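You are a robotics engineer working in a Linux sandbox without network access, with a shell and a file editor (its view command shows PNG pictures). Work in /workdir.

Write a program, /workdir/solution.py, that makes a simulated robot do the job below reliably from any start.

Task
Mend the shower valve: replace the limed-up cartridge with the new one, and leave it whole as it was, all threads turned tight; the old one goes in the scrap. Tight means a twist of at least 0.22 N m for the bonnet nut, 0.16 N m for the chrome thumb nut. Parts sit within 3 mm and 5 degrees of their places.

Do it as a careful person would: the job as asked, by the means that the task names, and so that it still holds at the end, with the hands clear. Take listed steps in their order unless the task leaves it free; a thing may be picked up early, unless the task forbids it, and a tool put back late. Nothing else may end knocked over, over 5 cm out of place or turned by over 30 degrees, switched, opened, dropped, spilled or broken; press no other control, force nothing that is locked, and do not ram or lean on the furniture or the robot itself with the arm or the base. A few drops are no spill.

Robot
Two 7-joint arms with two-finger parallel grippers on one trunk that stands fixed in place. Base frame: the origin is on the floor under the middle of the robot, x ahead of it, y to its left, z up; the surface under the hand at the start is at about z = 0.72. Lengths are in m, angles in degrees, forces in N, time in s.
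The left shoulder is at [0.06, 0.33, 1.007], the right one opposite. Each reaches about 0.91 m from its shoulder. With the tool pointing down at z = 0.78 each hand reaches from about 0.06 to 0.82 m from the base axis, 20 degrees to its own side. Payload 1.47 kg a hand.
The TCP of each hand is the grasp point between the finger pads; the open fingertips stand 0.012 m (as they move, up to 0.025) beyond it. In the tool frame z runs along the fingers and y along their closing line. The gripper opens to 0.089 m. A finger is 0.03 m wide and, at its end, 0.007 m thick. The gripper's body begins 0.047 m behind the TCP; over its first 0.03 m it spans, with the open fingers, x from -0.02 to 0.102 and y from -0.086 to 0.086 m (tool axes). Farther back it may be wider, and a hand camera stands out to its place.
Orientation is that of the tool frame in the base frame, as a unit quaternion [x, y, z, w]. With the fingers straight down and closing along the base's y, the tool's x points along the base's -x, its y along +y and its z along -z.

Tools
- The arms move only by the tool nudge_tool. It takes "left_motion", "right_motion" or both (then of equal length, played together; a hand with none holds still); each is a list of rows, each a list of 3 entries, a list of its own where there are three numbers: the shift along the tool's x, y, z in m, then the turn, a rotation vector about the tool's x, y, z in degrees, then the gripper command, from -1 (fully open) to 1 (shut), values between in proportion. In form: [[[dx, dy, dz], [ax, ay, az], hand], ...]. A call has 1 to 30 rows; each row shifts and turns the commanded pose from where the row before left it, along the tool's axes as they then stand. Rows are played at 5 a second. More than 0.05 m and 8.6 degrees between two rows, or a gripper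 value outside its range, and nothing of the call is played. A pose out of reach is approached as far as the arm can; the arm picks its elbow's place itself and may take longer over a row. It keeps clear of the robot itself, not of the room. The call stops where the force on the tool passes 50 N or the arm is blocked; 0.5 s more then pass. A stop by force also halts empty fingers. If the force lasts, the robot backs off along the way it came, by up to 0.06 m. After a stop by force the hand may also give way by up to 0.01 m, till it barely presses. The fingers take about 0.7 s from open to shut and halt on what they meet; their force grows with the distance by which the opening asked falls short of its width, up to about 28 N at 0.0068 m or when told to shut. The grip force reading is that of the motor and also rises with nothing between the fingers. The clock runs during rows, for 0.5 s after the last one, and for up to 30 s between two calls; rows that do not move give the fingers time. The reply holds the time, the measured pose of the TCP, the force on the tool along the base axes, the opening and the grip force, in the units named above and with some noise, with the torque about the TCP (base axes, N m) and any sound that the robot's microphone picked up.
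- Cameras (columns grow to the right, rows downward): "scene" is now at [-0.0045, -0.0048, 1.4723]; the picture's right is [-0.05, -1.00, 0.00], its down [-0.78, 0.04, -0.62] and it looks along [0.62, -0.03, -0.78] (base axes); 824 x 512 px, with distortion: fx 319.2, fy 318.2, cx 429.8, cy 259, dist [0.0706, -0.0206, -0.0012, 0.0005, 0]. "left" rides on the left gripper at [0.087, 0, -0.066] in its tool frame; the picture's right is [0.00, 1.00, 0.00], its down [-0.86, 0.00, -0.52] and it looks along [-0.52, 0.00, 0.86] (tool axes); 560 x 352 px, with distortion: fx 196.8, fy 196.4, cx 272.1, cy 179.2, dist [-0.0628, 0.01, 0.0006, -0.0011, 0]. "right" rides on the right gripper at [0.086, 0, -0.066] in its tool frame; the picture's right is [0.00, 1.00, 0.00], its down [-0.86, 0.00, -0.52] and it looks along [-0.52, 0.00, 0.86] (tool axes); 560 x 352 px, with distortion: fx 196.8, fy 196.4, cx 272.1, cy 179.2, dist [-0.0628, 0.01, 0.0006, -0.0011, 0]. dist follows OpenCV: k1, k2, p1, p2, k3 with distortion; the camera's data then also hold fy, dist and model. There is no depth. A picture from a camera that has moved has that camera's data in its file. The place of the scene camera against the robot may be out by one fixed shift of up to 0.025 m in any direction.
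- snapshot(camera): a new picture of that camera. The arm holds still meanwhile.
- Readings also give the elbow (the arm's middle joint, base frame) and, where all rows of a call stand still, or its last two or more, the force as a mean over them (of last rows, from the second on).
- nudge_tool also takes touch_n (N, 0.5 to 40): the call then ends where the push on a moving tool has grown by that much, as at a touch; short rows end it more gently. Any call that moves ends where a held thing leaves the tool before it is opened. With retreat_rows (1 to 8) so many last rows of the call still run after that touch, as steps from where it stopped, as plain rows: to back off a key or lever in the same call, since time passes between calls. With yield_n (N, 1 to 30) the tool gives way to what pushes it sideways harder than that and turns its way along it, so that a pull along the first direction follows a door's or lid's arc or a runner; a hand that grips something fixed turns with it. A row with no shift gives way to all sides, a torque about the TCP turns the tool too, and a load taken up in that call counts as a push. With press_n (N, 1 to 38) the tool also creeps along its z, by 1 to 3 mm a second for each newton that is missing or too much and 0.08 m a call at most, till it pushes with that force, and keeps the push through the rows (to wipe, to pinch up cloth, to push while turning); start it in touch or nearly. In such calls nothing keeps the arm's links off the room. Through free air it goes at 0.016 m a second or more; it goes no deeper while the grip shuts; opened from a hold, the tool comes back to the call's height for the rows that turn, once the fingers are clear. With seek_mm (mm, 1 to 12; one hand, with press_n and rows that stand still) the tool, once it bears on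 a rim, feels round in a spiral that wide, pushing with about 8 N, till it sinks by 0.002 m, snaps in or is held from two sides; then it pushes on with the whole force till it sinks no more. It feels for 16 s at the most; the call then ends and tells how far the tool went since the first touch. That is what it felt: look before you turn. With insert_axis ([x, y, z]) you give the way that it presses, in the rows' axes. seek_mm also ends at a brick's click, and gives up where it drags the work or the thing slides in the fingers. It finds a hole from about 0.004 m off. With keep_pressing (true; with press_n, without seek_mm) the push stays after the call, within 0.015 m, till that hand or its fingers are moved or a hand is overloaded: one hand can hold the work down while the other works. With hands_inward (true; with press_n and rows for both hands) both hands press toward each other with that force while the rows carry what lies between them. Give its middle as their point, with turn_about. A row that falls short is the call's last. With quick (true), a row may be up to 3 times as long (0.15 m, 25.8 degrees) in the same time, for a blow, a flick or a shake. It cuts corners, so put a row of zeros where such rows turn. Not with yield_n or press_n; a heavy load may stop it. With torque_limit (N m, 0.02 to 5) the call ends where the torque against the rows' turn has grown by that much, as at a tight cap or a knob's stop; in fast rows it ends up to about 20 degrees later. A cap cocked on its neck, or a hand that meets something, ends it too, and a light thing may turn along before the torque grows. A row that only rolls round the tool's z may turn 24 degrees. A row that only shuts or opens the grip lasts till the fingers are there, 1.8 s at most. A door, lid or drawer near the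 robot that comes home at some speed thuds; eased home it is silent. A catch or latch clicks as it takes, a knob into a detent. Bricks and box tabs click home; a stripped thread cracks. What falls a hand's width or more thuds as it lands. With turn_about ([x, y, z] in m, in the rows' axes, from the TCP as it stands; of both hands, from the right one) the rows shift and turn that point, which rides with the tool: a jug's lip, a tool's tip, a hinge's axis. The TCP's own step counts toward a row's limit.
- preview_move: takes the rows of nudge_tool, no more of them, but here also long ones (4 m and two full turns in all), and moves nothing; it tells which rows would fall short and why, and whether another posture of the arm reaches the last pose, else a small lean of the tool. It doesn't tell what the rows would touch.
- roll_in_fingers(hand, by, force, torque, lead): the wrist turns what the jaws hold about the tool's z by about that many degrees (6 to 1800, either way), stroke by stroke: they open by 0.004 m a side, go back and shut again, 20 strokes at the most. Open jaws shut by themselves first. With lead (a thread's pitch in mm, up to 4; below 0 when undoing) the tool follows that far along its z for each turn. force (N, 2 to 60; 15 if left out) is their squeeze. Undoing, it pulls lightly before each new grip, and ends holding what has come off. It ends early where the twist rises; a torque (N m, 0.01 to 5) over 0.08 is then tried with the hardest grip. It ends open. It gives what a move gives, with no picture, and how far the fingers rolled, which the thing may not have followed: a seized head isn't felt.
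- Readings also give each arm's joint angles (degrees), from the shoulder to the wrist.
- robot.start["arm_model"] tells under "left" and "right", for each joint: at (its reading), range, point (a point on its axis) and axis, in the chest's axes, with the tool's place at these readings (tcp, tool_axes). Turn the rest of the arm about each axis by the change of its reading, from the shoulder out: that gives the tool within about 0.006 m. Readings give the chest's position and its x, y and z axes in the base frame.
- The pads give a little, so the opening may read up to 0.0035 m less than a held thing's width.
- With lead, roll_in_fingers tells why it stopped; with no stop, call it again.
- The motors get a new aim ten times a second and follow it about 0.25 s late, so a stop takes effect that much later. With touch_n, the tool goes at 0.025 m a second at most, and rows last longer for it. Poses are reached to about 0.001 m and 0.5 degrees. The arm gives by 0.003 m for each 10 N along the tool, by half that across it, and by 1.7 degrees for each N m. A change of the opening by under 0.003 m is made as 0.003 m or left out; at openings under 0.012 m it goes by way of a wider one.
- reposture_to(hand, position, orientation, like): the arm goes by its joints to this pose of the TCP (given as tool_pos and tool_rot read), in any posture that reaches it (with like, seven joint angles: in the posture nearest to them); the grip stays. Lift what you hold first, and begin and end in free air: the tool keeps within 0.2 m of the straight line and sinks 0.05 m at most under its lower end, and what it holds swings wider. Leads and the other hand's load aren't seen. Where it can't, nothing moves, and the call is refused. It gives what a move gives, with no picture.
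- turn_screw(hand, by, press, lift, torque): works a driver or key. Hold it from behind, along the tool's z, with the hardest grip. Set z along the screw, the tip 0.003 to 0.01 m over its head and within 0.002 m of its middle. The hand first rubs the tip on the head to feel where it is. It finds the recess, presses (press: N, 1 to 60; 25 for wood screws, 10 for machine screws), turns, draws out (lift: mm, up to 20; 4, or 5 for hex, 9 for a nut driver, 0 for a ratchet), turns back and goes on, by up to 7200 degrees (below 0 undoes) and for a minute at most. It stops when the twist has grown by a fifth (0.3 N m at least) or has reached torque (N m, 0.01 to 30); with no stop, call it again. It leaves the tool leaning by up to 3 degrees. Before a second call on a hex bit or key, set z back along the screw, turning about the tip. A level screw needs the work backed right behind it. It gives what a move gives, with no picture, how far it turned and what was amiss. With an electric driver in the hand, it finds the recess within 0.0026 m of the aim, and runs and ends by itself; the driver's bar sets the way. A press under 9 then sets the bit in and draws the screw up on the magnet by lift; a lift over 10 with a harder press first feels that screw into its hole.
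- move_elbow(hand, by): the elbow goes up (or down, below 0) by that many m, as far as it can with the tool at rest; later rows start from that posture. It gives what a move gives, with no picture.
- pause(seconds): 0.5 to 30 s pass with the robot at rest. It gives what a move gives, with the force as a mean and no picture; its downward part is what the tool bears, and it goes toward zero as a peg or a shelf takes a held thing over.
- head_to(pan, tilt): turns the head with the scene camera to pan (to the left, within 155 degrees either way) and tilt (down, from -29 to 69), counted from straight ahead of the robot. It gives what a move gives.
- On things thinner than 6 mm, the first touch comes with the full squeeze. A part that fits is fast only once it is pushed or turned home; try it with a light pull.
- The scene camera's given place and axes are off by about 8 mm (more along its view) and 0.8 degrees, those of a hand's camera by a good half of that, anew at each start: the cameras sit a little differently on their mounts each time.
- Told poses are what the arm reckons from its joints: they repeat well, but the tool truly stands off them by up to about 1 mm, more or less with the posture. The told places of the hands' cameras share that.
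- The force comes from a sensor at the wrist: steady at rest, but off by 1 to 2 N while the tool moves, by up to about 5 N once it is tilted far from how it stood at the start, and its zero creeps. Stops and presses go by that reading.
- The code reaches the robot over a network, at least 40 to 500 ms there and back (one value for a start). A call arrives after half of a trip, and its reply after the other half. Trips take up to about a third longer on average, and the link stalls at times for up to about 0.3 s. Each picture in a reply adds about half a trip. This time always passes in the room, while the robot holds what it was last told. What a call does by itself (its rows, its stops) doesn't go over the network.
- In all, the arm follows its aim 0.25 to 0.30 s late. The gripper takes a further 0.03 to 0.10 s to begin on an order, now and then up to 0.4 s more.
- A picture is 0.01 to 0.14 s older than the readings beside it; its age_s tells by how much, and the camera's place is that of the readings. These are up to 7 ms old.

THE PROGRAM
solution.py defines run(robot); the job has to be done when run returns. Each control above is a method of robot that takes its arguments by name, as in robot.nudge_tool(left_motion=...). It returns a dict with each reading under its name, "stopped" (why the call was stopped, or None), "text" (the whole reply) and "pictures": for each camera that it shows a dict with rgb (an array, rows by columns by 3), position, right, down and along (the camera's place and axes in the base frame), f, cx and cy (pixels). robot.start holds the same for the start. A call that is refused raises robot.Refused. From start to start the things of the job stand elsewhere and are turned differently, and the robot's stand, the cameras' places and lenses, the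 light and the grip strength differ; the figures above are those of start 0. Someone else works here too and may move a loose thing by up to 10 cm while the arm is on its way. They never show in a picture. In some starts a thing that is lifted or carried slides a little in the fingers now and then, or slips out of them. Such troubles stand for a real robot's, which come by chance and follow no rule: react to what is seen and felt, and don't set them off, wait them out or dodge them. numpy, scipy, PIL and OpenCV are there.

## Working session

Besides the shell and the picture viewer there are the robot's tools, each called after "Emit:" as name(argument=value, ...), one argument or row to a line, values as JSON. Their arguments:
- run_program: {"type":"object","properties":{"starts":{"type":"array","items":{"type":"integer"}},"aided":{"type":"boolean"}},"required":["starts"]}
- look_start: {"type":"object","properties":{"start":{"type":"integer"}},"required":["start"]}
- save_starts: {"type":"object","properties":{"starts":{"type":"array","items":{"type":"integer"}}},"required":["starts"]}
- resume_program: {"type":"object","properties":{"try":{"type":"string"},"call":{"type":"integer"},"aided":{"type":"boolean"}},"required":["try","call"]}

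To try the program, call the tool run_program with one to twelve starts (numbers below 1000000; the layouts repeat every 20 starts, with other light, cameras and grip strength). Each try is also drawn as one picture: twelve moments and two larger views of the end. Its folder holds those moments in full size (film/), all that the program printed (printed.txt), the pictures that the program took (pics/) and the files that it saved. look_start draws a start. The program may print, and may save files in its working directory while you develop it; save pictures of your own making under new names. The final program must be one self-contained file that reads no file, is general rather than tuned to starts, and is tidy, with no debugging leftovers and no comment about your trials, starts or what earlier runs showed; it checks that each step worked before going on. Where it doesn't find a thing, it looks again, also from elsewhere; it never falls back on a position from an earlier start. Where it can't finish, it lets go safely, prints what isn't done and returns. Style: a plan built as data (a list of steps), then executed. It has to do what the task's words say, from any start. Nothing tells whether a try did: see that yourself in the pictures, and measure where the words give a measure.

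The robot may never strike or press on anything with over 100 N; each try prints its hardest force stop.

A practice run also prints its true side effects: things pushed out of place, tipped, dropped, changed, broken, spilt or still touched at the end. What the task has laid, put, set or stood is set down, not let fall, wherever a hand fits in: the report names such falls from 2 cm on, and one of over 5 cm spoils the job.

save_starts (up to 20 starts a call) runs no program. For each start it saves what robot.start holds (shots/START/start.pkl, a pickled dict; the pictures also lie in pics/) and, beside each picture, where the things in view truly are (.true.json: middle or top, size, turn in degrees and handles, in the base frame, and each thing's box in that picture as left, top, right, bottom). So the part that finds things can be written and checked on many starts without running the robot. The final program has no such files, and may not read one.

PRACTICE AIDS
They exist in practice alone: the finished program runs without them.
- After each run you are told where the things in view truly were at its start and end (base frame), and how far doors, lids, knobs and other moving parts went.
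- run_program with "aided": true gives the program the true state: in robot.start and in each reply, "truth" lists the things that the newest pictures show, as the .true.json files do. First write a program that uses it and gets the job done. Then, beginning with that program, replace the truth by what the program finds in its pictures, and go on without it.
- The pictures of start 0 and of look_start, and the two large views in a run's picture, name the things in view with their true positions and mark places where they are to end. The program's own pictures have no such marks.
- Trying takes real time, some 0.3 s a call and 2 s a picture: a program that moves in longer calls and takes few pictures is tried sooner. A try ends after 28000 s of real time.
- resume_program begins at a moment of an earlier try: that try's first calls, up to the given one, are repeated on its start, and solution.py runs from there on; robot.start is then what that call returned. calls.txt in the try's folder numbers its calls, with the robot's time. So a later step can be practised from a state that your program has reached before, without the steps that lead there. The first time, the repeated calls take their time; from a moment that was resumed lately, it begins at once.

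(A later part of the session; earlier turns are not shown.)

```bash
cd /workdir/dev; ls; ls /workdir; wc -l src/*; cat build.sh; cat t_roll.py; cat sumr.sh; cat sec.sh; cat tr.sh
```

```text
build.sh
e1.py
e10.py
e11.py
e2.py
e3.py
e4.py
e5.py
e6.py
e7.py
e8.py
e9.py
fallback_1.py
final_036.py
geo.py
head.py
hook.py
ld.py
lib0.py
mont.py
p1_geom.py
p2_view.py
sec.sh
src
src_v1
src_v2
src_v3
src_v4
src_v5
src_v6
sumr.sh
t_c1.py
t_c2.py
t_cal.py
t_d1.py
t_dims.py
t_ds.py
t_e1.py
t_e2.py
t_e3.py
t_e4.py
t_f1.py
t_f2.py
t_f3.py
t_f4.py
t_f5.py
t_f6.py
t_g.py
t_g2.py
t_g3.py
t_gap.py
t_h.py
t_h2.py
t_hue.py
t_ih.py
t_ih2.py
t_ih3.py
t_ih4.py
t_ih5.py
t_ih6.py
t_j7.py
t_jt.py
t_l.py
t_ov.py
t_ph.py
t_r1.py
t_rg.py
t_ring.py
t_roll.py
t_route.py
t_rt2.py
t_s2.py
t_side.py
t_slid.py
t_sub.py
t_tr.py
t_v.py
t_v1.py
t_v2.py
t_vac.py
t_yaw.py
tr.sh
x_blind.py
x_drop.py
x_elbow.py
x_facet.py
x_fit.py
x_nuts.py
x_off.py
x_pitch.py
x_roll.py
x_roll2.py
x_tight.py
x_tip.py
x_under.py
dev
pics
runs
shots
solution.py
start0
   31 src/0_head.py
  159 src/1_geom.py
  157 src/2_parts.py
  299 src/3a_pictures.py
  153 src/3b_fallen.py
  216 src/4_arm.py
  708 src/5_job.py
   59 src/6_plan.py
 1782 total
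#!/bin/bash
# build.sh [dev [extra python line]]
cd /workdir/dev
cat $(ls src/[0-9]*.py | LC_ALL=C sort) > ../solution.py
if [ "$1" = dev ]; then cat hook.py >> ../solution.py; echo "$2" >> ../solution.py; else sed -i '/^ *note(/d' ../solution.py; fi
python3 -m py_compile ../solution.py && rm -rf ../__pycache__ && wc -l ../solution.py
import glob,re,sys
R=[]
for f in sorted(glob.glob(f'/workdir/runs/{sys.argv[1]}*/trace.txt')):
    cur=None;n=0
    for l in open(f):
        if l[0].isdigit(): n=int(l.split()[0])
        m=re.search(r'ROLL x=(\S+) s=(\S+) end=(\[.*?\]) dist=(\S+) tilt=(\S+) over=(.*)',l)
        if m: cur=[float(m[1]),float(m[2]),m[3].replace(' ',''),m[4],m[5],f.split('/')[3][-2:]+'@%d'%n,'']; R.append(cur)
        elif cur:
            if 'TROUBLE' in l: cur[-1]+='X'
            elif 'NOTFOUND' in l: cur[-1]+='N'
            elif '* regrip' in l: cur[-1]+='r'
            elif 'PRINT' in l and 'mended' not in l: cur[-1]+='!'
for x in sorted({r[0] for r in R}):
    print('x',x)
    for r in sorted(r for r in R if r[0]==x):
        floor=r[2]!='[]' and eval(r[2])[2]<-0.3
        print('  %.3f %s d%s t%s %s %s'%tuple(r[1:]),'FLOOR' if floor else '')
#!/bin/bash
# sumr.sh prefix : drops, regrips and setbacks
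for d in /workdir/runs/$1*; do echo "## $(basename $d) $(grep -c '^[0-9]' $d/trace.txt) calls, elbow $(grep -c raise_elbow $d/trace.txt) repost $(grep -c '>reposture' $d/trace.txt)"
awk '/^[0-9]+ /{n=$1} /^==/{if(l)print l; l=""; st=substr($0,4)} /DROP/{l=l sprintf("%s@%d[%s] ", "", n, st); d=1} /T /&&d==1&&0{} /\* close/{l=l "c"} /\* wide/{l=l "W"} /\* regrip/{l=l sprintf("R(%s,%s>%s)",$9,$7,$11)} /PRINT/&&!/mended/{m=$0; sub(/.*: the /,"",m); if(m~/slipped/)m="slip"; l=l " <" m "> "} END{if(l)print l}' $d/trace.txt | cut -c1-420; done
#!/bin/bash
awk -v s="== $2" '$0==s{p=1;next} /^==/{p=0} p' /workdir/runs/$1/trace.txt | grep -v ' snap \|posture' | sed -E 's/_run_module_as_main>|_run_code>//g; s/ \(left hand\)| \(right hand\)//; s/ j7 -?[0-9]+//' | cut -c1-${3:-190}
#!/bin/bash
# tr.sh run from to : compact trace
awk -v a=$2 -v b=$3 '/^[0-9]+ /{n=$1} n>=a&&n<=b' /workdir/runs/$1/trace.txt | grep -v ' snap ' | sed -E 's/_run_module_as_main>|_run_code>//g; s/ Tz [-0-9.]+//; s/ \(left hand\)| \(right hand\)//' | cut -c1-${4:-210}
```

```bash
cd /workdir/dev; python3 t_roll.py 040; cat x_roll2.py; ls /workdir/runs | tail -14
```

```text
x 0.0
  0.036 [0.065,0.035,0.091] d0.048 t177 99@128 r!r!r 
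  0.041 [0.049,0.214,0.013] d0.133 t90 85@397 r 
  0.046 [0.115,1.72,-0.713] d1.806 t0 99@81  FLOOR
  0.049 [0.04,-0.07,0.093] d0.019 t0 92@80 r 
  0.051 [] d[] t[] 93@86 r 
  0.052 [0.12,0.275,0.006] d0.199 t0 98@283 r!r 
  0.053 [0.094,-0.1,0.006] d0.055 t180 98@83 r 
  0.053 [0.273,0.177,0.012] d0.248 t90 93@571 !X 
  0.056 [0.021,0.093,0.029] d0.02 t90 97@1242 !r!r!r!r!r!r!r!r!r!r!X 
  0.058 [0.115,-0.128,0.011] d0.08 t48 85@344 r 
  0.061 [0.061,0.168,0.007] d0.07 t180 95@927 r 
  0.062 [0.157,-0.207,0.007] d0.157 t180 85@81 r 
  0.063 [] d[] t[] 89@83 r 
  0.066 [-0.094,0.42,0.313] d0.543 t0 93@308 r!r 
  0.067 [0.043,-0.104,0.024] d0.005 t0 94@396 r 
  0.067 [0.046,-0.063,0.024] d0.045 t180 94@83 !r 
  0.067 [0.053,0.113,0.031] d0.014 t90 91@317 r 
  0.069 [0.106,0.063,0.007] d0.08 t180 85@258 r 
  0.069 [0.232,-0.689,-0.714] d0.61 t0 94@574  FLOOR
  0.072 [] d[] t[] 95@1110 !X 
  0.078 [0.054,-0.219,0.007] d0.101 t180 96@401 r 
  0.078 [0.15,0.155,0.01] d0.115 t48 98@179 r 
  0.079 [0.1,-0.247,0.007] d0.141 t0 89@796  
  0.081 [0.039,-0.092,0.025] d0.03 t0 96@84 r!r!r!!r!r! 
  0.082 [0.049,-0.004,0.024] d0.118 t180 92@218 !r!r 
  0.083 [-0.03,-0.715,-0.707] d0.596 t90 91@247  FLOOR
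  0.083 [0.04,0.096,0.025] d0.027 t0 91@161 r 
  0.084 [0.314,-0.525,0.013] d0.705 t90 93@464 r 
  0.089 [0.156,-0.109,0.012] d0.118 t90 85@446 r!rr 
  0.090 [-0.371,-0.189,-0.714] d0.521 t180 98@442  FLOOR
  0.090 [0.149,-0.101,0.013] d0.113 t90 89@728 rr 
  0.092 [-0.026,0.221,0.01] d0.111 t48 97@1096 r 
  0.092 [0.04,0.111,0.024] d0.02 t0 92@170 r 
  0.092 [] d[] t[] 97@83 !r!r!r!r!r!r!r!r!r!r!X 
  0.094 [0.034,0.026,0.031] d0.16 t90 81@80 !r 
  0.095 [0.065,-0.158,0.012] d0.034 t90 81@563 r!r!r!!r!r!r!r!r!r!r!r!r!rr 
  0.096 [0.009,0.162,0.007] d0.04 t180 93@182 r 
  0.099 [-0.001,-0.409,0.006] d0.273 t0 98@457  
  0.099 [] d[] t[] 97@1193 r 
  0.102 [0.024,0.419,0.012] d0.278 t90 85@677 !X 
  0.105 [0.29,0.167,0.007] d0.251 t0 96@458 r 
  0.105 [] d[] t[] 81@3388 !X 
  0.109 [] d[] t[] 94@590 rr 
  0.111 [0.094,0.115,0.006] d0.064 t180 94@444 r 
  0.113 [0.055,-0.288,0.007] d0.135 t180 93@235 r! 
  0.116 [0.097,0.146,0.013] d0.058 t90 89@141 rr 
  0.119 [0.278,0.211,0.012] d0.244 t90 99@542 r!rr 
  0.120 [-0.061,0.255,0.011] d0.139 t48 85@150 r 
  0.120 [0.009,-0.181,0.007] d0.037 t180 95@751 r!rr 
  0.120 [0.096,0.389,0.007] d0.235 t180 95@102 r!r!r!!r!r!rr!rr 
  0.120 [] d[] t[] 97@1142 r 
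  0.122 [0.033,0.292,0.006] d0.13 t0 94@559  
  0.122 [] d[] t[] 92@486 r 
  0.122 [] d[] t[] 98@349 r 
  0.123 [] d[] t[] 95@1514 !X 
  0.124 [0.048,0.372,0.007] d0.209 t0 99@104  
  0.126 [-0.002,0.167,0.007] d0.042 t180 81@480 r!r 
  0.127 [0.079,0.239,0.007] d0.082 t0 99@116  
  0.128 [0.037,-0.208,0.007] d0.04 t180 95@1015 r 
  0.129 [0.024,0.129,0.025] d0.043 t180 91@261 r 
  0.132 [-0.027,-0.194,0.006] d0.07 t0 92@469  
  0.138 [-0.33,-0.116,-0.668] d0.471 t180 92@453  FLOOR
  0.139 [0.036,-0.201,0.006] d0.021 t180 94@501 r 
  0.141 [] d[] t[] 89@227 r 
  0.144 [0.044,0.176,0.007] d0.011 t0 96@385  
  0.148 [-1.436,0.587,-0.707] d1.524 t90 96@589  FLOOR
  0.149 [0.106,-0.236,0.013] d0.086 t90 96@603 !X 
  0.149 [] d[] t[] 85@199 r 
  0.150 [0.044,-0.181,0.007] d0.013 t0 93@520 r 
  0.150 [0.077,-0.207,0.007] d0.046 t180 91@85 r 
  0.151 [0.032,-0.168,0.006] d0.022 t0 98@229 r 
  0.151 [0.052,0.156,0.006] d0.038 t0 94@348 r 
  0.153 [0.155,-0.285,0.007] d0.153 t0 95@81  
  0.154 [] d[] t[] 81@2923 !X 
  0.155 [-0.002,-0.188,0.007] d0.035 t180 96@506 r!r 
  0.156 [0.029,0.161,0.007] d0.034 t180 91@361 r!r 
  0.158 [0.332,0.299,0.013] d0.318 t90 89@280 !X 
DROPS={}
_dead=set(); _done=set()
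def _cycle(self,part,k):
    if part in _dead or (part,k) in _done: return
    rng=np.random.default_rng(int(abs(self.robot.start['left_tool_pos'][0]*1e4+self.robot.start['right_tool_pos'][1]*1e5))+self.robot.n)
    arm=self.use(part.hand)
    if not arm.load:
        if part in self.fitted: self.lift_off(arm,part)
        else:
            self.grip(arm,part,self.locate(arm,part))
            self.travel(arm,Pose(self.seat(part).at_height(self.valve.z+part.entry+0.01+part.hold).position,arm.aim.yaw))
    x=0.0
    goal=Pose(self.valve.point([x,0.3*arm.side,0.045+part.hold]),arm.aim.yaw)
    poses=self.route(arm,goal)
    d=np.cumsum([0]+[apart(a.position,b.position) for a,b in zip(poses,poses[1:])]); P=np.array([p.position for p in poses])
    s=rng.uniform(0.035,0.16); ss=np.arange(s-0.2,s+0.08,0.025); wide=1-2*(part.width+0.006)/FULL_OPENING
    pts=[np.array([np.interp(q,d,P[:,j]) for j in range(3)]) if q>0 else P[0] for q in ss]
    rows=[[(TOOL_AXES@arm.aim.rotation.T@(b-a)).tolist(),[0,0,0],wide if q>s+0.001 else 1] for a,b,q in zip([P[0]]+pts,pts,ss)]
    _done.add((part,k))
    arm.reply=self.robot.nudge_tool(**{arm.name+'_motion':rows}); arm.aim=arm.pose; arm.load=None; arm.opening=part.width+0.006
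    arm.move(arm.aim.raised(0.05)); arm.reply=self.robot.pause(seconds=10)
    at=np.array([np.interp(s+0.02,d,P[:,j]) for j in range(3)])
    self.lost=part,Pose(at-(0,0,part.hold))
    other=RIGHT_NUT if part is LEFT_NUT else LEFT_NUT
    op=self.seat(other).position if other in self.fitted else self.loose[other].position if other in self.loose else _where.get(other,np.zeros(3))
    def find(cam): return [t for t in self.robot.r.snapshot(camera=cam)['truth'] if 'thumb' in t['name'] and np.linalg.norm(np.array(t['centre'])-op)>0.02]
    T=find(arm.name)
    if not T: self.clear_hands(); T=find('scene')
    c=np.array(T[0]['centre']) if T else None
    note('ROLL x=%.2f s=%.3f end=%s dist=%s tilt=%s over=%s'%(x,s,T and (c-self.valve.position).round(3).tolist(),T and round(apart(c,at),3),T and T[0].get('tilt'),T and [round(a.overreach(Pose(c)),2) for a in (arm,self.arms['left' if arm.side<0 else 'right'])]))
    if T: _where[part]=c
    if T and c[2]<0.5: _dead.add(part); self.lost=None
    elif T and not T[0].get('tilt') and self.stands_ready(part,Pose(c-(0,0,0.007))): self.loose[part]=Pose([*c[:2],self.valve.z]); self.lost=None
_where={}
_P=PLAN[:5]
def _replate(b):
    if PLATE not in b.fitted: b.fit(PLATE)
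UNCOVER[:]=UNCOVER[2:]; COVER[:]=[('fit the face plate',_replate)]; _P+=UNCOVER+COVER
for k in range(4):
    for part in (RIGHT_NUT,LEFT_NUT): _P+=[(f'cycle {k} {part.name}',_cycle,part,k),(f'after {k} {part.name}',lambda b,p,k:None,part,k)]
PLAN[:]=_P
_co=carry_out
def carry_out(bench,words,*a):
    if not _done and (words,*a) in UNCOVER: return
    try: _co(bench,words,*a)
    except Trouble as t:
        if not bench.lost: raise
        note(f'TROUBLE {words} {t}'); _dead.add(bench.lost[0]); bench.give_up(); bench.lost=None; bench.blocked=[]
_print=lambda *a:None
039_start69
039_start71
040_start81
040_start85
040_start89
040_start91
040_start92
040_start93
040_start94
040_start95
040_start96
040_start97
040_start98
040_start99
```

```bash
cd /workdir/dev; cat src/0_head.py src/1_geom.py src/2_parts.py
```

```text
"""Mends the shower valve: strips it, swaps its cartridge and builds it up again.

Lengths are in m, angles in degrees, forces in N. All frames have z up. A part's frame lies in
the middle of its underside, the valve's on the table under its stem with the lever along -x.
A hand's frame lies at the TCP; its jaws close along y and its camera sits on the -x side.
"""
import re
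from dataclasses import dataclass, field, replace
from itertools import product

import cv2
import numpy as np
from scipy.ndimage import maximum_filter1d
from scipy.optimize import least_squares
from scipy.spatial.transform import Rotation as Rot

TABLE_HEIGHT = 0.72     # roughly; each hand feels for the exact height
ATTEMPTS = 10


class Setback(Exception):
    """Something went wrong that a fresh attempt at the step may cure."""


class Covered(Exception):
    """A fallen part cannot be got at while the face plate is on."""


class Trouble(Exception):
    """The job cannot go on."""


# ---------------------------------------------------------------- geometry

def turn_z(degrees):
    return Rot.from_euler("z", degrees, degrees=True).as_matrix()


def turn_y(degrees):
    return Rot.from_euler("y", degrees, degrees=True).as_matrix()


def turn_x(degrees):
    return Rot.from_euler("x", degrees, degrees=True).as_matrix()


def heading(degrees):
    return np.array([np.cos(np.radians(degrees)), np.sin(np.radians(degrees)), 0.0])


def bearing(vector):
    return float(np.degrees(np.arctan2(vector[1], vector[0])))


def wrap(degrees, period=360.0):
    return (degrees + period / 2) % period - period / 2


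def apart(a, b):
    """The level distance between two points."""
    return float(np.hypot(a[0] - b[0], a[1] - b[1]))


def unit(vectors):
    return vectors / (np.linalg.norm(vectors, axis=-1, keepdims=True) + 1e-12)


class Pose:
    def __init__(self, position=(0.0, 0.0, 0.0), yaw=0.0, rotation=None):
        self.position = np.array(position, float)
        self.rotation = turn_z(yaw) if rotation is None else rotation

    def __matmul__(self, other):
        return Pose(self.point(other.position), rotation=self.rotation @ other.rotation)

    def point(self, local):
        return self.position + np.asarray(local, float) @ self.rotation.T

    def inverse(self):
        return Pose(-self.position @ self.rotation, rotation=self.rotation.T)

    def moved_to(self, position):
        return Pose(position, rotation=self.rotation)

    def at_height(self, z):
        return self.moved_to([*self.position[:2], z])

    def raised(self, by):
        return self.at_height(self.z + by)

    def turned(self, by):
        return Pose(self.position, rotation=turn_z(by) @ self.rotation)

    @property
    def z(self):
        return self.position[2]

    @property
    def yaw(self):
        r = self.rotation
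        return bearing([r[0, 0] + r[1, 1], r[1, 0] - r[0, 1]])

    @property
    def tilt(self):
        return float(np.degrees(np.arccos(np.clip(self.rotation[2, 2], -1, 1))))


def difference(a, b):
    """How far two poses lie apart, counting a degree as a millimetre."""
    turn = Rot.from_matrix(a.rotation.T @ b.rotation).magnitude()
    return float(np.linalg.norm(a.position - b.position) + np.degrees(turn) / 1000)


def circle(radius, z, centre=(0.0, 0.0), start=0.0, end=360.0, spacing=0.002):
    """An outline is an array of rows: a point and the edge's direction there."""
    count = max(12, int(np.radians(end - start) * radius / spacing))
    a = np.radians(start + (end - start) * (np.arange(count) + 0.5) / count)
    return np.stack([centre[0] + radius * np.cos(a), centre[1] + radius * np.sin(a),
                     0 * a + z, -np.sin(a), np.cos(a), 0 * a], axis=1)


def line(start, end, spacing=0.001):
    start, end = np.array(start, float), np.array(end, float)
    length = np.linalg.norm(end - start)
    count = max(2, int(length / spacing))
    share = (np.arange(count)[:, None] + 0.5) / count
    return np.hstack([start + share * (end - start), np.tile((end - start) / length, (count, 1))])


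def placed(outline, pose):
    return np.hstack([pose.point(outline[:, :3]), outline[:, 3:] @ pose.rotation.T])


def square(side, z):
    half, reach = side / 2, side / 2 - 0.0012
    edge = line((half, -reach, z), (half, reach, z), 0.0008)
    return np.vstack([placed(edge, Pose(yaw=90 * k)) for k in range(4)])


def rod(radius, bottom, top, x=0.0, y=0.0):
    """A body is a list of rods, each with two ends and a radius. This one is upright."""
    return (x, y, bottom), (x, y, top), radius


def posts(body, pose, side=1):
    """Upright cylinders round a body that stand on the table or, with side -1, hang from above.

    A row holds x, y, the height of the free end and the radius."""
    rows = []
    for *ends, radius in body:
        start, end = sorted(pose.point(ends), key=lambda point: -side * point[2])
        level = apart(start, end)
        bulge = side * radius * level / np.linalg.norm(end - start)
        rows += [(x, y, z + bulge, radius) for x, y, z in np.linspace(start, end, int(level / radius + 1.8))]
    return np.array(rows)


def gaps(hanging, standing):
    """The level and upright gaps between two sets of posts."""
    offset = hanging[:, None] - standing[None]
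    return np.hypot(offset[..., 0], offset[..., 1]) - hanging[:, None, 3] - standing[None, :, 3], offset[..., 2]


def room_between(hanging, standing):
    return float(np.maximum(*gaps(hanging, standing)).min())


def rise_to_clear(hanging, standing, margin):
    beside, above = gaps(hanging, standing)
    return margin - float(above[beside < margin].min())


def contours(body, rims, sights):
    """For each line of sight to a body: its rims and the sides of its rods, and how well each row shows."""
    edges = [np.broadcast_to(rims, (len(sights), *rims.shape))]
    for start, end, radius in body:
        spine = line(start, end, 0.002)
        aside = np.pad(radius * unit(np.cross(spine[0, 3:], sights)), ((0, 0), (0, 3)))[:, None]
        edges += [spine + aside, spine - aside]
    edges, sights = np.concatenate(edges, axis=1), sights[:, None]
    showing = np.linalg.norm(np.cross(edges[..., 3:], sights), axis=-1)
    for start, end, radius in body:
        span, offset = np.subtract(end, start), edges[..., :3] - start
        along, climb = offset @ unit(span), sights @ unit(span) + 1e-9
        off_axis, drift = offset - along[..., None] * unit(span), sights - climb[..., None] * unit(span)
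        enter, leave = np.sort([(0.0005 - along) / climb, (np.linalg.norm(span) - 0.0005 - along) / climb], axis=0)
        nearest = np.clip(-np.sum(off_axis * drift, axis=-1) / np.sum(drift ** 2, axis=-1), enter.clip(0), leave)
        within = np.linalg.norm(off_axis + nearest[..., None] * drift, axis=-1) < radius - 0.0005
        showing *= ~(within & (leave > 0))
    return edges, showing


# ---------------------------------------------------------------- the valve and its parts

ALL_ROUND = tuple(range(0, 360, 15))


@dataclass(frozen=True)
class Thread:
    pitch: float    # mm
    length: float   # from where it catches to where it is home
    tight: float    # the twist asked for, N m


@dataclass(frozen=True)
class Clasp:
    """A way to grip a fallen part: the jaws touch it along two lines, on its sides or on its end faces."""
    centre: tuple
    width: float
    length: float
    yaws: tuple = ALL_ROUND
    by_faces: bool = False


def by_faces(height, length):
    return Clasp((0, 0, height / 2), height, length, (0, 180), by_faces=True)


@dataclass(frozen=True, eq=False)
class Part:
    name: str
    hand: str
    seat: tuple                 # its place in the valve's frame
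    entry: float                # the height of its underside where it first meets the valve
    aside: tuple                # where it is best put down, in the valve's frame
    width: float                # across the grip
    hold: float                 # the height of the TCP in the grip
    colour: str
    body: list                  # rods, the main one first
    rounds: list                # radius and height of circular edges, the top face's outer one first
    lower_rounds: list          # those that show when it has fallen over
    clasps: list
    tilts: tuple = (0, 20, 45, 70, 90, 110, 135, 160, 180)      # at which it may come to rest
    spins: tuple = (0,)                                         # about its own axis, where that matters
    marks: list = field(default_factory=list)                   # edges that show how it is turned
    top: list = None            # edges that show between the fingers, if not all of these do
    period: float = 360.0       # the turn after which it looks the same
    grips: tuple = ALL_ROUND    # the hand's yaws against it at which the jaws meet its flats
    thread: Thread = None

    @property
    def height(self):
        return max(end[2] for _, end, _ in self.body)

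    @property
    def radius(self):
        return max(np.hypot(x, y) + radius for (x, y, _), _, radius in self.body)

    @property
    def middle(self):
        return np.mean(self.body[0][:2], axis=0)

    @property
    def span(self):
        """How far it reaches from its middle."""
        return max(self.radius, self.height - self.middle[2])

    @property
    def outline(self):
        return np.vstack([circle(r, z, spacing=max(0.002, r / 14)) for r, z in self.rounds] + self.marks)

    @property
    def rims(self):
        return np.vstack([circle(r, z) for r, z in self.rounds + self.lower_rounds])

    def bottom(self, pose):
        """The height of its lowest point."""
        return posts(self.body, pose, -1)[:, 2].min()


ARC_RADIUS = 0.0615     # of the red and blue arcs on the face plate, 45 degrees to either side of x
FACE_HEIGHT = 0.087     # of that face over the table
BOARD_HEIGHT = 0.02


def plate_marks():
    marks = [circle(0.0057, 0.003, (-0.0647, 0.0), spacing=0.0015)]
    for side in (1, -1):
        marks += [circle(radius, 0.003, start=45 * side - 21, end=45 * side + 21) for radius in (0.0573, 0.0658)]
        marks += [line(*(heading(side * end) * radius + (0, 0, 0.003) for radius in (0.0588, 0.0643)))
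                  for end in (22, 68)]
    return marks


def lug_marks():
    sides = [line((-0.0184, y, 0.0355), (-0.021, y, 0.0355), 0.0004) for y in (0.0036, -0.0036)]
    return sides + [line((-0.0215, -0.003, 0.0355), (-0.0215, 0.003, 0.0355), 0.0003)]


def lever_marks():
    sides = [line((-0.026, y, 0.025), (-0.058, y, 0.025), 0.002) for y in (0.004, -0.004)]
    return sides + [line((-0.06, -0.003, 0.025), (-0.06, 0.003, 0.025))]


HANDLE = Part(
    "handle", "left", seat=(0, 0, 0.115), entry=0.136, aside=(-0.04, 0.50), width=0.044, hold=0.026, colour="chrome",
    body=[rod(0.022, 0, 0.027), rod(0.0185, 0.027, 0.0304)]
    + [((-0.06, y, 0.021), (-0.022, y, 0.021), 0.0038) for y in (0.0022, -0.0022)],
    rounds=[(0.0185, 0.0302), (0.0109, 0.0304)], lower_rounds=[(0.022, 0.027), (0.022, 0), (0.006, 0)],
    clasps=[Clasp((0, 0, 0.0135), 0.044, 0.027, (0, 180)), Clasp((-0.02, 0, 0.021), 0.083, 0.007, (90, 270)),
            by_faces(0.0304, 0.03)],
    tilts=(0, 20, 90, 160, 180), spins=(0, 109, 180, -109), marks=lever_marks(),
    grips=(0, 18, 36, 144, 162, 180, 198, 216, 324, 342))
RING = Part(
    "stop ring", "left", seat=(0, 0, 0.104), entry=0.136, aside=(0.045, 0.42), width=0.032, hold=0.0265, colour="red",
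    body=[rod(0.016, 0, 0.011)], rounds=[(0.016, 0.011)], lower_rounds=[(0.016, 0)],
    clasps=[Clasp((0, 0, 0.0055), 0.032, 0.011), by_faces(0.011, 0.025)], tilts=(0, 20, 45, 70, 90),
    marks=[square(0.0108, 0.011)], period=90, grips=tuple(range(0, 360, 18)))
LEFT_NUT = Part(
    "left thumb nut", "left", seat=(0, 0.06, 0.087), entry=0.099, aside=(-0.04, 0.41), width=0.024, hold=0.0265,
    colour="chrome", body=[rod(0.012, 0.005, 0.014), rod(0.0082, 0, 0.005)],
    rounds=[(0.012, 0.014), (0.0028, 0.014)], lower_rounds=[(0.012, 0.005), (0.0082, 0), (0.0035, 0)],
    clasps=[Clasp((0, 0, 0.0095), 0.024, 0.009), by_faces(0.014, 0.014)],
    thread=Thread(pitch=1.0, length=0.006, tight=0.16))
RIGHT_NUT = replace(LEFT_NUT, name="right thumb nut", hand="right", seat=(0, -0.06, 0.087), aside=(0.0, -0.26))
PLATE = Part(
    "face plate", "left", seat=(0, 0, 0.084), entry=0.136, aside=(-0.01, 0.26), width=0.040, hold=0.030,
    colour="chrome", body=[rod(0.020, 0.003, 0.020), rod(0.0814, 0, 0.003)],
    rounds=[(0.020, 0.020), (0.0814, 0.003), (0.0085, 0.020)], lower_rounds=[],
    clasps=[Clasp((0, 0, 0.0115), 0.040, 0.017)], tilts=(0, 8, 16, 24, 32, 40), marks=plate_marks(),
    top=[circle(0.020, 0.020), circle(0.0085, 0.020)], grips=tuple(range(0, 360, 30)))
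BONNET = Part(
    "bonnet nut", "left", seat=(0, 0, 0.0545), entry=0.136, aside=(0.045, 0.51), width=0.053, hold=0.038,
    colour="brass", body=[rod(0.0266, 0, 0.029)],
    rounds=[(0.0262, 0.029), (0.010, 0.029)], lower_rounds=[(0.0271, 0), (0.023, 0)],
    clasps=[Clasp((0, 0, 0.0145), 0.053, 0.029), by_faces(0.029, 0.04)],
    thread=Thread(pitch=1.5, length=0.0045, tight=0.22))
NEW_CARTRIDGE = Part(
    "new cartridge", "right", seat=(0, 0, 0.036), entry=0.080, aside=(0.0, -0.28), width=0.010, hold=0.095,
    colour="blue", body=[rod(0.0174, 0, 0.0425), rod(0.007, 0.0425, 0.063), rod(0.006, 0.063, 0.1)],
    rounds=[(0.0174, 0.0425)], lower_rounds=[(0.0174, 0), (0.006, 0.1)],
    clasps=[Clasp((0, 0, 0.084), 0.012, 0.028), Clasp((0, 0, 0.02), 0.035, 0.007)],
    tilts=(0, 15, 50, 65, 78, 90, 100, 110),
    marks=[square(0.010, 0.098)] + lug_marks(), grips=(0, 90, 180, 270),
    top=[square(0.008, 0.100), circle(0.0174, 0.0425), circle(0.0075, 0.043, spacing=0.001)])
OLD_CARTRIDGE = replace(NEW_CARTRIDGE, name="old cartridge", hand="left", colour="mottled", aside=(0.0, 0.26))
AS_FOUND = (OLD_CARTRIDGE, BONNET, PLATE, LEFT_NUT, RIGHT_NUT, RING, HANDLE)

VALVE_BODY = ([rod(0.027, 0, 0.075), rod(0.008, 0, 0.099, y=0.06), rod(0.008, 0, 0.099, y=-0.06),
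               ((0, -0.12, 0.035), (0, 0.12, 0.035), 0.018)]
              + [rod(0.035, 0, BOARD_HEIGHT, x, y) for x in (-0.028, 0.028) for y in np.linspace(-0.113, 0.113, 7)])
TABLE_REACH = (-0.17, 0.45, 0.62)       # from the valve: toward the robot, away from it, to either side
TRAY_SIZE = (0.11, 0.15)
TRAY_FLOOR = 0.004
TRAY_CORNERS = [(x * TRAY_SIZE[0], y * TRAY_SIZE[1], 0.025) for x, y in ((.5, .5), (.5, -.5), (-.5, -.5), (-.5, .5))]
TRAY_BODY = ([(TRAY_CORNERS[k - 1], TRAY_CORNERS[k], 0.005) for k in range(4)]
             + [rod(0.035, 0, TRAY_FLOOR, x, y) for x in (-0.022, 0.022) for y in (-0.042, 0.0, 0.042)])
```

```bash
cd /workdir/dev; cat src/3b_fallen.py src/4_arm.py
```

```text
# ---------------------------------------------------------------- parts that have fallen

def find_changes(before, after, valve, known, cell=0.003):
    """The places on the table, the clearest first, that show something new and are not hidden by known posts."""
    def contrast(image):
        return cv2.GaussianBlur(np.abs(image - cv2.GaussianBlur(image, (0, 0), 8)).max(axis=-1), (0, 0), 1.5)

    (old, shown, places), (new, _, _) = (view.plan(valve.position, valve.z + 0.01, 0.7, cell)
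                                         for view in (before, after))
    old, new = np.log(old.clip(0) + 20), np.log(new.clip(0) + 20)
    x, y, _ = np.moveaxis(places - valve.position, -1, 0)
    on_table = shown & (x > TABLE_REACH[0]) & (x < TABLE_REACH[1]) & (np.abs(y) < TABLE_REACH[2])
    change = np.minimum(contrast(new - old), contrast(new)) * on_table
    found = []
    for at in zip(*np.nonzero((change == cv2.dilate(change, np.ones((11, 11)))) & (change > 0.05))):
        sight = (after.position - places[at]) / (after.position[2] - places[at][2])
        ray = np.array([(*(places[at] + sight * rise), 0.012) for rise in np.arange(-0.012, 0.15, 0.005)])
        if room_between(ray, known) > 0:
            found.append((change[at], places[at]))
    note(f"changes {[(round(float(c), 3), p[:2].round(3).tolist()) for c, p in sorted(found, key=lambda f: -f[0])[:6]]}")
    return [place for _, place in sorted(found, key=lambda sighting: -sighting[0])]


def lying(part, p):
    """A part's pose from a lie: the place of its middle, its azimuth, its tilt and its spin."""
    return Pose(p[:3], rotation=turn_z(p[3]) @ turn_y(p[4]) @ turn_z(p[5])) @ Pose(-part.middle)


def ways_to_lie(part, step):
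    """Lies of a part on a floor at the origin, so close together that its edges move by about a step."""
    lies = []
    for tilt in part.tilts:
        lever = part.span * (1.0 if len(part.spins) > 1 else np.sin(np.radians(tilt)))
        azimuths = np.linspace(0, 360, int(1 + 5 * lever / step), endpoint=False)
        for spin in part.spins if tilt % 180 else (0,):
            height = -part.bottom(lying(part, [0, 0, 0, 0, tilt, spin]))
            lies += [(0, 0, height, azimuth, tilt, spin) for azimuth in azimuths]
    return np.array(lies)


def edge_layers(view, blur):
    """Eight pictures that tell, from -1 to 1, how clearly an edge runs in each of eight directions."""
    dx, dy = (cv2.GaussianBlur(slope, (0, 0), blur) for slope in view.slopes)
    xx, yy, xy = (np.mean(a * b, axis=-1) for a, b in ((dx, dx), (dy, dy), (dx, dy)))
    angles = np.arange(8)[:, None, None] * np.pi / 4
    layers = ((yy - xx) * np.cos(angles) - 2 * xy * np.sin(angles)) / (xx + yy + 4.0 / (1 + blur ** 2))
    layers[:, [0, -1]] = layers[:, :, [0, -1]] = 0
    return layers.astype(np.float32)


def balance(angles):
    """Weights for an outline's points that give all directions the same say, so straight edges score nothing."""
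    doubled, weight = np.exp(2j * angles), np.full(angles.shape, 1 / angles.shape[-1])
    for _ in range(3):
        weight /= 1 + 0.9 * np.real(doubled * np.sum(weight / doubled, axis=-1, keepdims=True))
        weight /= weight.sum(axis=-1, keepdims=True)
    return weight


def match_lies(view, layers, part, rotations, middles, shifts):
    """How well a part's contours lie on a picture's edges: a row for each shift, a column for each lie."""
    edges, showing = contours(part.body, part.rims, unit(view.position - middles[0]) @ rotations)
    share = np.cumsum(showing, axis=1) / showing.sum(axis=1, keepdims=True)
    chosen = np.argmax(share[:, None] > np.linspace(0.01, 0.99, 50)[:, None], axis=2)
    edges = np.take_along_axis(edges, chosen[..., None], axis=1)
    points = middles[:, None] + (edges[..., :3] - part.middle) @ rotations.transpose(0, 2, 1)
    pixels = view.project(points)
    along = view.project(points + 1e-4 * edges[..., 3:] @ rotations.transpose(0, 2, 1)) - pixels
    angles = np.arctan2(along[..., 1], along[..., 0])
    at = pixels + (view.project(middles + shifts[:, None]) - view.project(middles))[:, :, None] + 0.5
    u, v = (np.clip(at[..., k], 0, layers.shape[2 - k] - 1).astype(int) for k in (0, 1))
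    return np.sum(layers[np.round(angles * 8 / np.pi).astype(int) % 8, v, u] * balance(angles), axis=-1)


def scan(views, part, spot, reach, floors, fineness=1):
    """Tries a part in all the ways it may lie, tile by tile round a spot; gives lies, the most promising first.

    floors(place) lists the heights on which it may rest about there."""
    step = (0.0013 + part.span / 16) / fineness
    lies = ways_to_lie(part, step)
    rotations = np.array([lying(part, lie).rotation for lie in lies])
    kinds = [(lies[:, 4:] == kind).all(axis=1) for kind in np.unique(lies[:, 4:], axis=0)]
    maps = []
    for view in views:
        scale = view.picture["f"] / (view.position[2] - spot[2])
        layers, patch = edge_layers(view, 0.3 * step * scale), (int(2 * part.body[0][2] * scale),) * 2
        cues = np.dstack([cv2.blur(cue, patch) for cue in (layers.max(axis=0), coloured(view.rgb, part))])
        maps.append((view, layers, cues))

    tile, found = step * np.array(list(product(np.arange(-4.5, 5), np.arange(-4.5, 5), [0]))), []
    offsets = 10 * step * np.arange(-round(reach / step / 10), round(reach / step / 10) + 1)
    for x, y in product(spot[0] + offsets, spot[1] + offsets):
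        for floor in floors((x, y)):
            here = lies + (x, y, floor, 0, 0, 0)
            places = (np.median(here[:, :3], axis=0) + tile)[None]
            seeing = [m for m in maps if m[0].shows(m[0].project(places)).mean() > 0.5]
            if len(seeing) < 2:
                continue
            busy, hue = np.mean([sample(cues, view.project(places))[0] for view, _, cues in seeing], axis=0).T
            worth = (busy > 0.2) & (hue > 0.25)
            if worth.any():
                score = sum(match_lies(view, layers, part, rotations, here[:, :3], tile[worth])
                            for view, layers, _ in seeing)
                score *= np.minimum(0.5 + hue[worth], 1)[:, None] / (len(seeing) + 0.5)
                for kind in kinds:
                    shift, lie = np.unravel_index(np.argmax(score * kind), score.shape)
                    found.append((score[shift, lie], here[lie] + [*tile[worth][shift], 0, 0, 0]))
    return [lie for _, lie in sorted(found, key=lambda sighting: -sighting[0])]


def fit_lie(views, part, guess):
    """Adjusts a lie to the pictures; gives it, how clearly it shows there, and its merit against other lies."""
    lie, spread = guess, np.array([0.003, 0.003, 0.001, 8, 8, 8 if len(part.spins) > 1 else 0.01])
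    for reaches in ((5, 3), (3, 2), (1.5, 1)):
        if np.radians(abs(wrap(lie[4], 180))) * part.radius < 0.002:
            lie = guess = np.array([*lie[:4], 180 * round(lie[4] / 180), lie[5]])
            spread[4] = 0.01
        outlines, rotation = [], lying(part, lie).rotation
        for view in views:
            edges, showing = contours(part.body, part.rims, unit(view.position - lie[:3])[None] @ rotation)
            outlines.append((view, edges[showing > 0.5]))
        lie, seen = fit_edges(lambda p: [(view, placed(edges, lying(part, p))) for view, edges in outlines],
                              guess, spread, reaches, lie)
    clear = np.mean([clarity(view, placed(edges, lying(part, lie))) for view, edges in outlines])
    patch = lie[:3] + circle(0.7 * part.body[0][2], 0)[None, :, :3]
    hue = np.mean([coloured(sample(view.rgb, view.project(patch)), part) for view in views])
    flat = spread[4] < 1
    return lie, clear * min(hue / 0.3, 1), (seen - 0.25 + 0.1 * flat) * sum(len(edges) for _, edges in outlines) ** 0.7


def clarity(view, outline):
    """How well an outline lies on a picture's edges in all directions, from -1 to 1."""
    pixels, normal, across, askew = view.probe(outline, np.zeros(1))
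    match = ((across ** 2 - askew ** 2) / (across ** 2 + askew ** 2 + 20))[:, 0] * view.shows(pixels)
    return float(match @ balance(np.arctan2(normal[:, 1], normal[:, 0])))


def likeliest_lie(views, part, lies, floors):
    """Fits the first lies, then those of a finer scan round the best of them; gives the best of all."""
    best = max((fit_lie(views, part, lie) for lie in lies[:8]), key=lambda fit: fit[2])
    finer = scan(views, part, best[0][:3], 0, floors, fineness=2)
    return max([best] + [fit_lie(views, part, lie) for lie in finer[:8]], key=lambda fit: fit[2])


def distinct(lies, part, count):
    """The first lie at each of so many places."""
    chosen = []
    for lie in lies:
        if len(chosen) < count and all(np.linalg.norm(lie[:3] - other[:3]) > part.body[0][2] for other in chosen):
            chosen.append(lie)
    return chosen

# ---------------------------------------------------------------- an arm

TOOL_AXES = np.diag([-1.0, 1.0, -1.0])      # of the tool's frame in the hand's, and the other way round
CAMERA_OFFSET = 0.087                       # of the camera from the TCP, seen from above
FULL_OPENING = 0.089
PITCHES = (-28.0, 68.0)                     # between which the hand clears the table, its camera rising
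WRIST_LENGTH = 0.247                        # from the TCP to the wrist
EASY_REACH = 0.64                       # from the shoulder, seen from above
WRIST_SWING = 130.0                         # how far the hand may turn either way from its middle yaw


def fingertips(gap):
    """How far the fingertips stand beyond the TCP."""
    return float(np.interp(gap, [0, 0.012, 0.024, 0.035, 0.055, 0.07, 0.089],
                           [0.024, 0.0248, 0.0249, 0.0243, 0.0218, 0.0183, 0.012]))


def hand_body(gap):
    rods = [rod(0.04, 0.045, 0.06), rod(0.04, 0.045, 0.06, x=-0.075), rod(0.05, 0.1, 0.2), rod(0.09, 0.24, 0.3)]
    for side in (1, -1):
        rods += [rod(0.008, -fingertips(gap), -0.005, x, side * (gap / 2 + 0.004)) for x in (-0.008, 0.008)]
        rods += [rod(0.022, 0.01, 0.02, y=side * (gap / 2 + 0.02)),
                 rod(0.03, 0.045, 0.06, y=side * 0.06), rod(0.048, 0.045, 0.06, -0.055, side * 0.04)]
    return rods


def regrips(part, pose):
    """Ways to take a fallen part and, by pitching the hand, set it down more nearly upright.

    Gives (cost, the hand's pose, the width to grip, the hand's pitch when setting down)."""
    ahead, deep = (a.ravel() for a in np.meshgrid(np.arange(-0.01, 0.011, 0.002), np.arange(-0.003, 0.016, 0.001)))

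    def corner_below(rotation, width):
        """How far the lowest corner of a finger lies under the clasp's centre."""
        up = rotation[2]
        return deep * up[2] + 0.015 * abs(up[0]) + ahead * up[0] + (width / 2 + 0.008) * abs(up[1])

    for clasp in part.clasps:
        along = np.linspace(-0.5, 0.5, 25)[:, None] * clasp.length
        for yaw, angle in product(clasp.yaws, range(-180, 180, 4)):
            jaws = turn_x(90 * clasp.by_faces) @ turn_z(yaw) @ turn_y(angle)
            rotation = pose.rotation @ jaws
            pitch = bearing([rotation[2, 2], -rotation[2, 0]])
            roll = abs(bearing([np.hypot(rotation[2, 0], rotation[2, 2]), rotation[2, 1]]))
            if not PITCHES[0] <= pitch < 50 or roll > 25:
                continue
            on_pad = np.mean((np.abs(ahead - along * np.sin(np.radians(angle))) < 0.0135)
                             & (deep + along * np.cos(np.radians(angle)) > 0.0005), axis=0) * clasp.length
            room = pose.point(clasp.centre)[2] - corner_below(rotation, clasp.width) - part.bottom(pose)
            for square_on in wrap(angle + np.arange(0, 360, 90)):
                end = float(np.clip(square_on, *PITCHES))
                short, laid = abs(square_on - end), Pose(rotation=turn_y(end) @ jaws.T)
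                if short > 20:
                    continue
                drop = corner_below(turn_y(end), clasp.width) - (laid.point(clasp.centre)[2] - part.bottom(laid))
                costs = (0.004 / (on_pad + 1e-6) + 1000 * np.maximum(0.0005 - room, 0)
                         + 30 * np.maximum(0.004 - room, 0) + 100 * np.maximum(drop + 0.002, 0)
                         + 10 * np.abs(ahead) + 10 * np.abs(deep - 0.01))
                best = np.argmin(costs)
                cost = (costs[best] + laid.tilt / 60 + short / 25 + roll / 30 + (abs(pitch) + abs(end)) / 300
                        + 30 * (laid.point(part.middle)[2] - part.bottom(laid))
                        + 1.5 * (laid.tilt > max(pose.tilt - 30, 25)))
                tcp = Pose([-ahead[best], 0, fingertips(clasp.width) - deep[best]])
                yield cost, Pose(pose.point(clasp.centre), rotation=rotation) @ tcp, clasp.width, end


def path(start, end, step):
    """The poses after start on the short way to end, close enough together to be rows."""
    turn, shift = wrap(end.yaw - start.yaw), end.position - start.position
    tip = Rot.from_matrix(start.turned(turn).rotation.T @ end.rotation).as_rotvec()
    count = int(max(np.linalg.norm(shift) / step, (abs(turn) + np.degrees(np.linalg.norm(tip))) / 8.0) + 0.999) or 1
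    return [Pose(start.position + share * shift,
                 rotation=start.turned(share * turn).rotation @ Rot.from_rotvec(share * tip).as_matrix())
            for share in np.linspace(0, 1, count + 1)[1:]]


class Arm:
    def __init__(self, robot, name):
        self.robot, self.name = robot, name
        self.side = 1 if name == "left" else -1
        self.shoulder = np.array([0.06, 0.33 * self.side, 1.007])
        self.mount = np.zeros(6)        # of its camera, see View
        self.valve = None               # as this arm reckons it
        self.load = None                # the part it holds
        self.held = None                # that part's pose in the hand's frame
        self.width = 0.0                # and its width between the jaws
        self.opening = FULL_OPENING
        self.posture = None             # its joint angles when first withdrawn
        self.reply = robot.start
        self.aim = self.pose

    def reading(self, what):
        return self.reply[f"{self.name}_{what}"]

    @property
    def pose(self):
        return Pose(self.reading("tool_pos"), rotation=Rot.from_quat(self.reading("tool_rot")).as_matrix() @ TOOL_AXES)

    @property
    def gap(self):
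        return self.reading("finger_gap")

    @property
    def twist(self):
        """The torque against a clockwise turn, as seen from above."""
        return self.reading("wrist_torque")[2]

    @property
    def underside(self):
        """The height of the held part's underside."""
        return (self.pose @ self.held).z

    @property
    def elbow_out(self):
        """How far the elbow has swung out of the upright plane through shoulder and wrist."""
        across = heading(bearing(self.pose.point([0, 0, WRIST_LENGTH]) - self.shoulder) + 90)
        return abs(across @ (self.reading("elbow") - self.shoulder))

    def look(self):
        return View(self.robot.snapshot(camera=self.name)["pictures"][self.name], self.mount)

    def off_middle(self, pose):
        """How far a pose's yaw lies from the one at which the wrist's last joint is about centred."""
        return wrap(pose.yaw - 180 * self.side - 0.8 * bearing(pose.position - self.shoulder))

    def wound(self):
        """The same for the present pose, counting past half a turn."""
        joint = self.side * self.reading("joint angles")[6]
        return joint + wrap(self.off_middle(self.aim) - joint)

    def turn_to(self, start, wound, end):
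        """The turn from one yaw to another that keeps the wrist within its range."""
        rough = self.off_middle(end) - wound
        return rough + wrap(end.yaw - start.yaw - rough)

    def overreach(self, pose):
        """How far a pose lies beyond the arm's easy reach or, below zero, too near its shoulder."""
        wrist = pose.point([0, 0, WRIST_LENGTH])
        span = np.sqrt(max(0.64 ** 2 - (wrist[2] - self.shoulder[2]) ** 2, 0.0)) + 0.066
        distance = apart(wrist, self.shoulder)
        return distance - float(np.clip(distance, 0.21, span))

    def within_reach(self, pose):
        return pose.moved_to(pose.position - self.overreach(pose) * heading(bearing(pose.position - self.shoulder)))

    def body(self, pose, gap=None):
        """The hand at a pose and what it holds, as hanging posts, with room for a slide in the fingers."""
        rows = posts(hand_body(self.gap if gap is None else gap), pose, -1)
        if self.load:
            rows = np.vstack([rows, posts(self.load.body, (pose @ self.held).raised(-0.01), -1)])
        return rows

    def play(self, steps, **options):
        """Plays (shift, turn) steps, given in the hand's frame; tells whether all were played."""
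        command = 1 - 2 * self.opening / FULL_OPENING
        rows = [[(TOOL_AXES @ shift).tolist(), (TOOL_AXES @ turn).tolist(), command] for shift, turn in steps]
        for first in range(0, len(rows), 30):
            self.reply = self.robot.nudge_tool(**{f"{self.name}_motion": rows[first:first + 30]}, **options)
            if self.reply["stopped"] or "out of reach" in self.reply["text"] or "press_n" in options:
                self.aim = self.pose
                return False
        return True

    def follow(self, poses, **options):
        steps = [a.inverse() @ b for a, b in zip([self.aim] + poses, poses)]
        self.aim = poses[-1]
        return self.play([(s.position, Rot.from_matrix(s.rotation).as_rotvec(degrees=True)) for s in steps], **options)

    def move(self, pose, step=0.02, **options):
        """Goes straight to a pose, turning the short way; tells whether it got there."""
        return self.follow(path(self.aim, pose, step), **options)

    def reposture(self, pose):
        """Goes by the joints to a pose, in the arm's first posture."""
        self.reply = self.robot.reposture_to(
            hand=self.name, position=pose.position.tolist(), like=self.posture,
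            orientation=Rot.from_matrix(pose.rotation @ TOOL_AXES).as_quat().tolist())
        self.aim = self.pose

    def raise_elbow(self):
        self.reply = self.robot.move_elbow(hand=self.name, by=0.3)

    def rest(self, rows=1, **options):
        self.play([(np.zeros(3), np.zeros(3))] * rows, **options)

    def settle(self, pose, within=0.0008):
        """Goes to a nearby pose and corrects what the readings say is left."""
        self.move(pose)
        for allowed in (within, within, within + 0.0002):
            shift = self.pose.position - pose.position
            turn = Rot.from_matrix(self.pose.rotation @ pose.rotation.T).as_rotvec()
            crooked = np.degrees(np.linalg.norm(turn)) > 0.45
            if np.linalg.norm(shift) < allowed and not crooked:
                break
            self.aim = Pose(pose.position + 0.7 * shift,
                            rotation=Rot.from_rotvec(0.7 * crooked * turn).as_matrix() @ pose.rotation)
            self.move(pose)

    def feel(self, z, force=3.0, step=0.0015):
        """Goes straight up or down to a height; tells whether it met something on the way."""
        return not self.move(self.aim.at_height(z), step, touch_n=force)

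    def jaws(self, opening):
        self.opening = min(opening, FULL_OPENING)
        self.rest()

    def roll(self, **options):
        """Rolls what lies between the jaws; gives how far, and why it stopped."""
        self.reply = self.robot.roll_in_fingers(hand=self.name, **options)
        self.aim = self.pose
        self.opening = 0.0 if self.reading("gripper_force") > 5 else self.gap
        rolled = re.search(r"fingers rolled: (-?[\d.]+)", self.reply["text"])
        why = re.search(r"stopped: (.*)", self.reply["text"])
        return abs(float(rolled.group(1))) if rolled else 0.0, why.group(1) if why else ""
```

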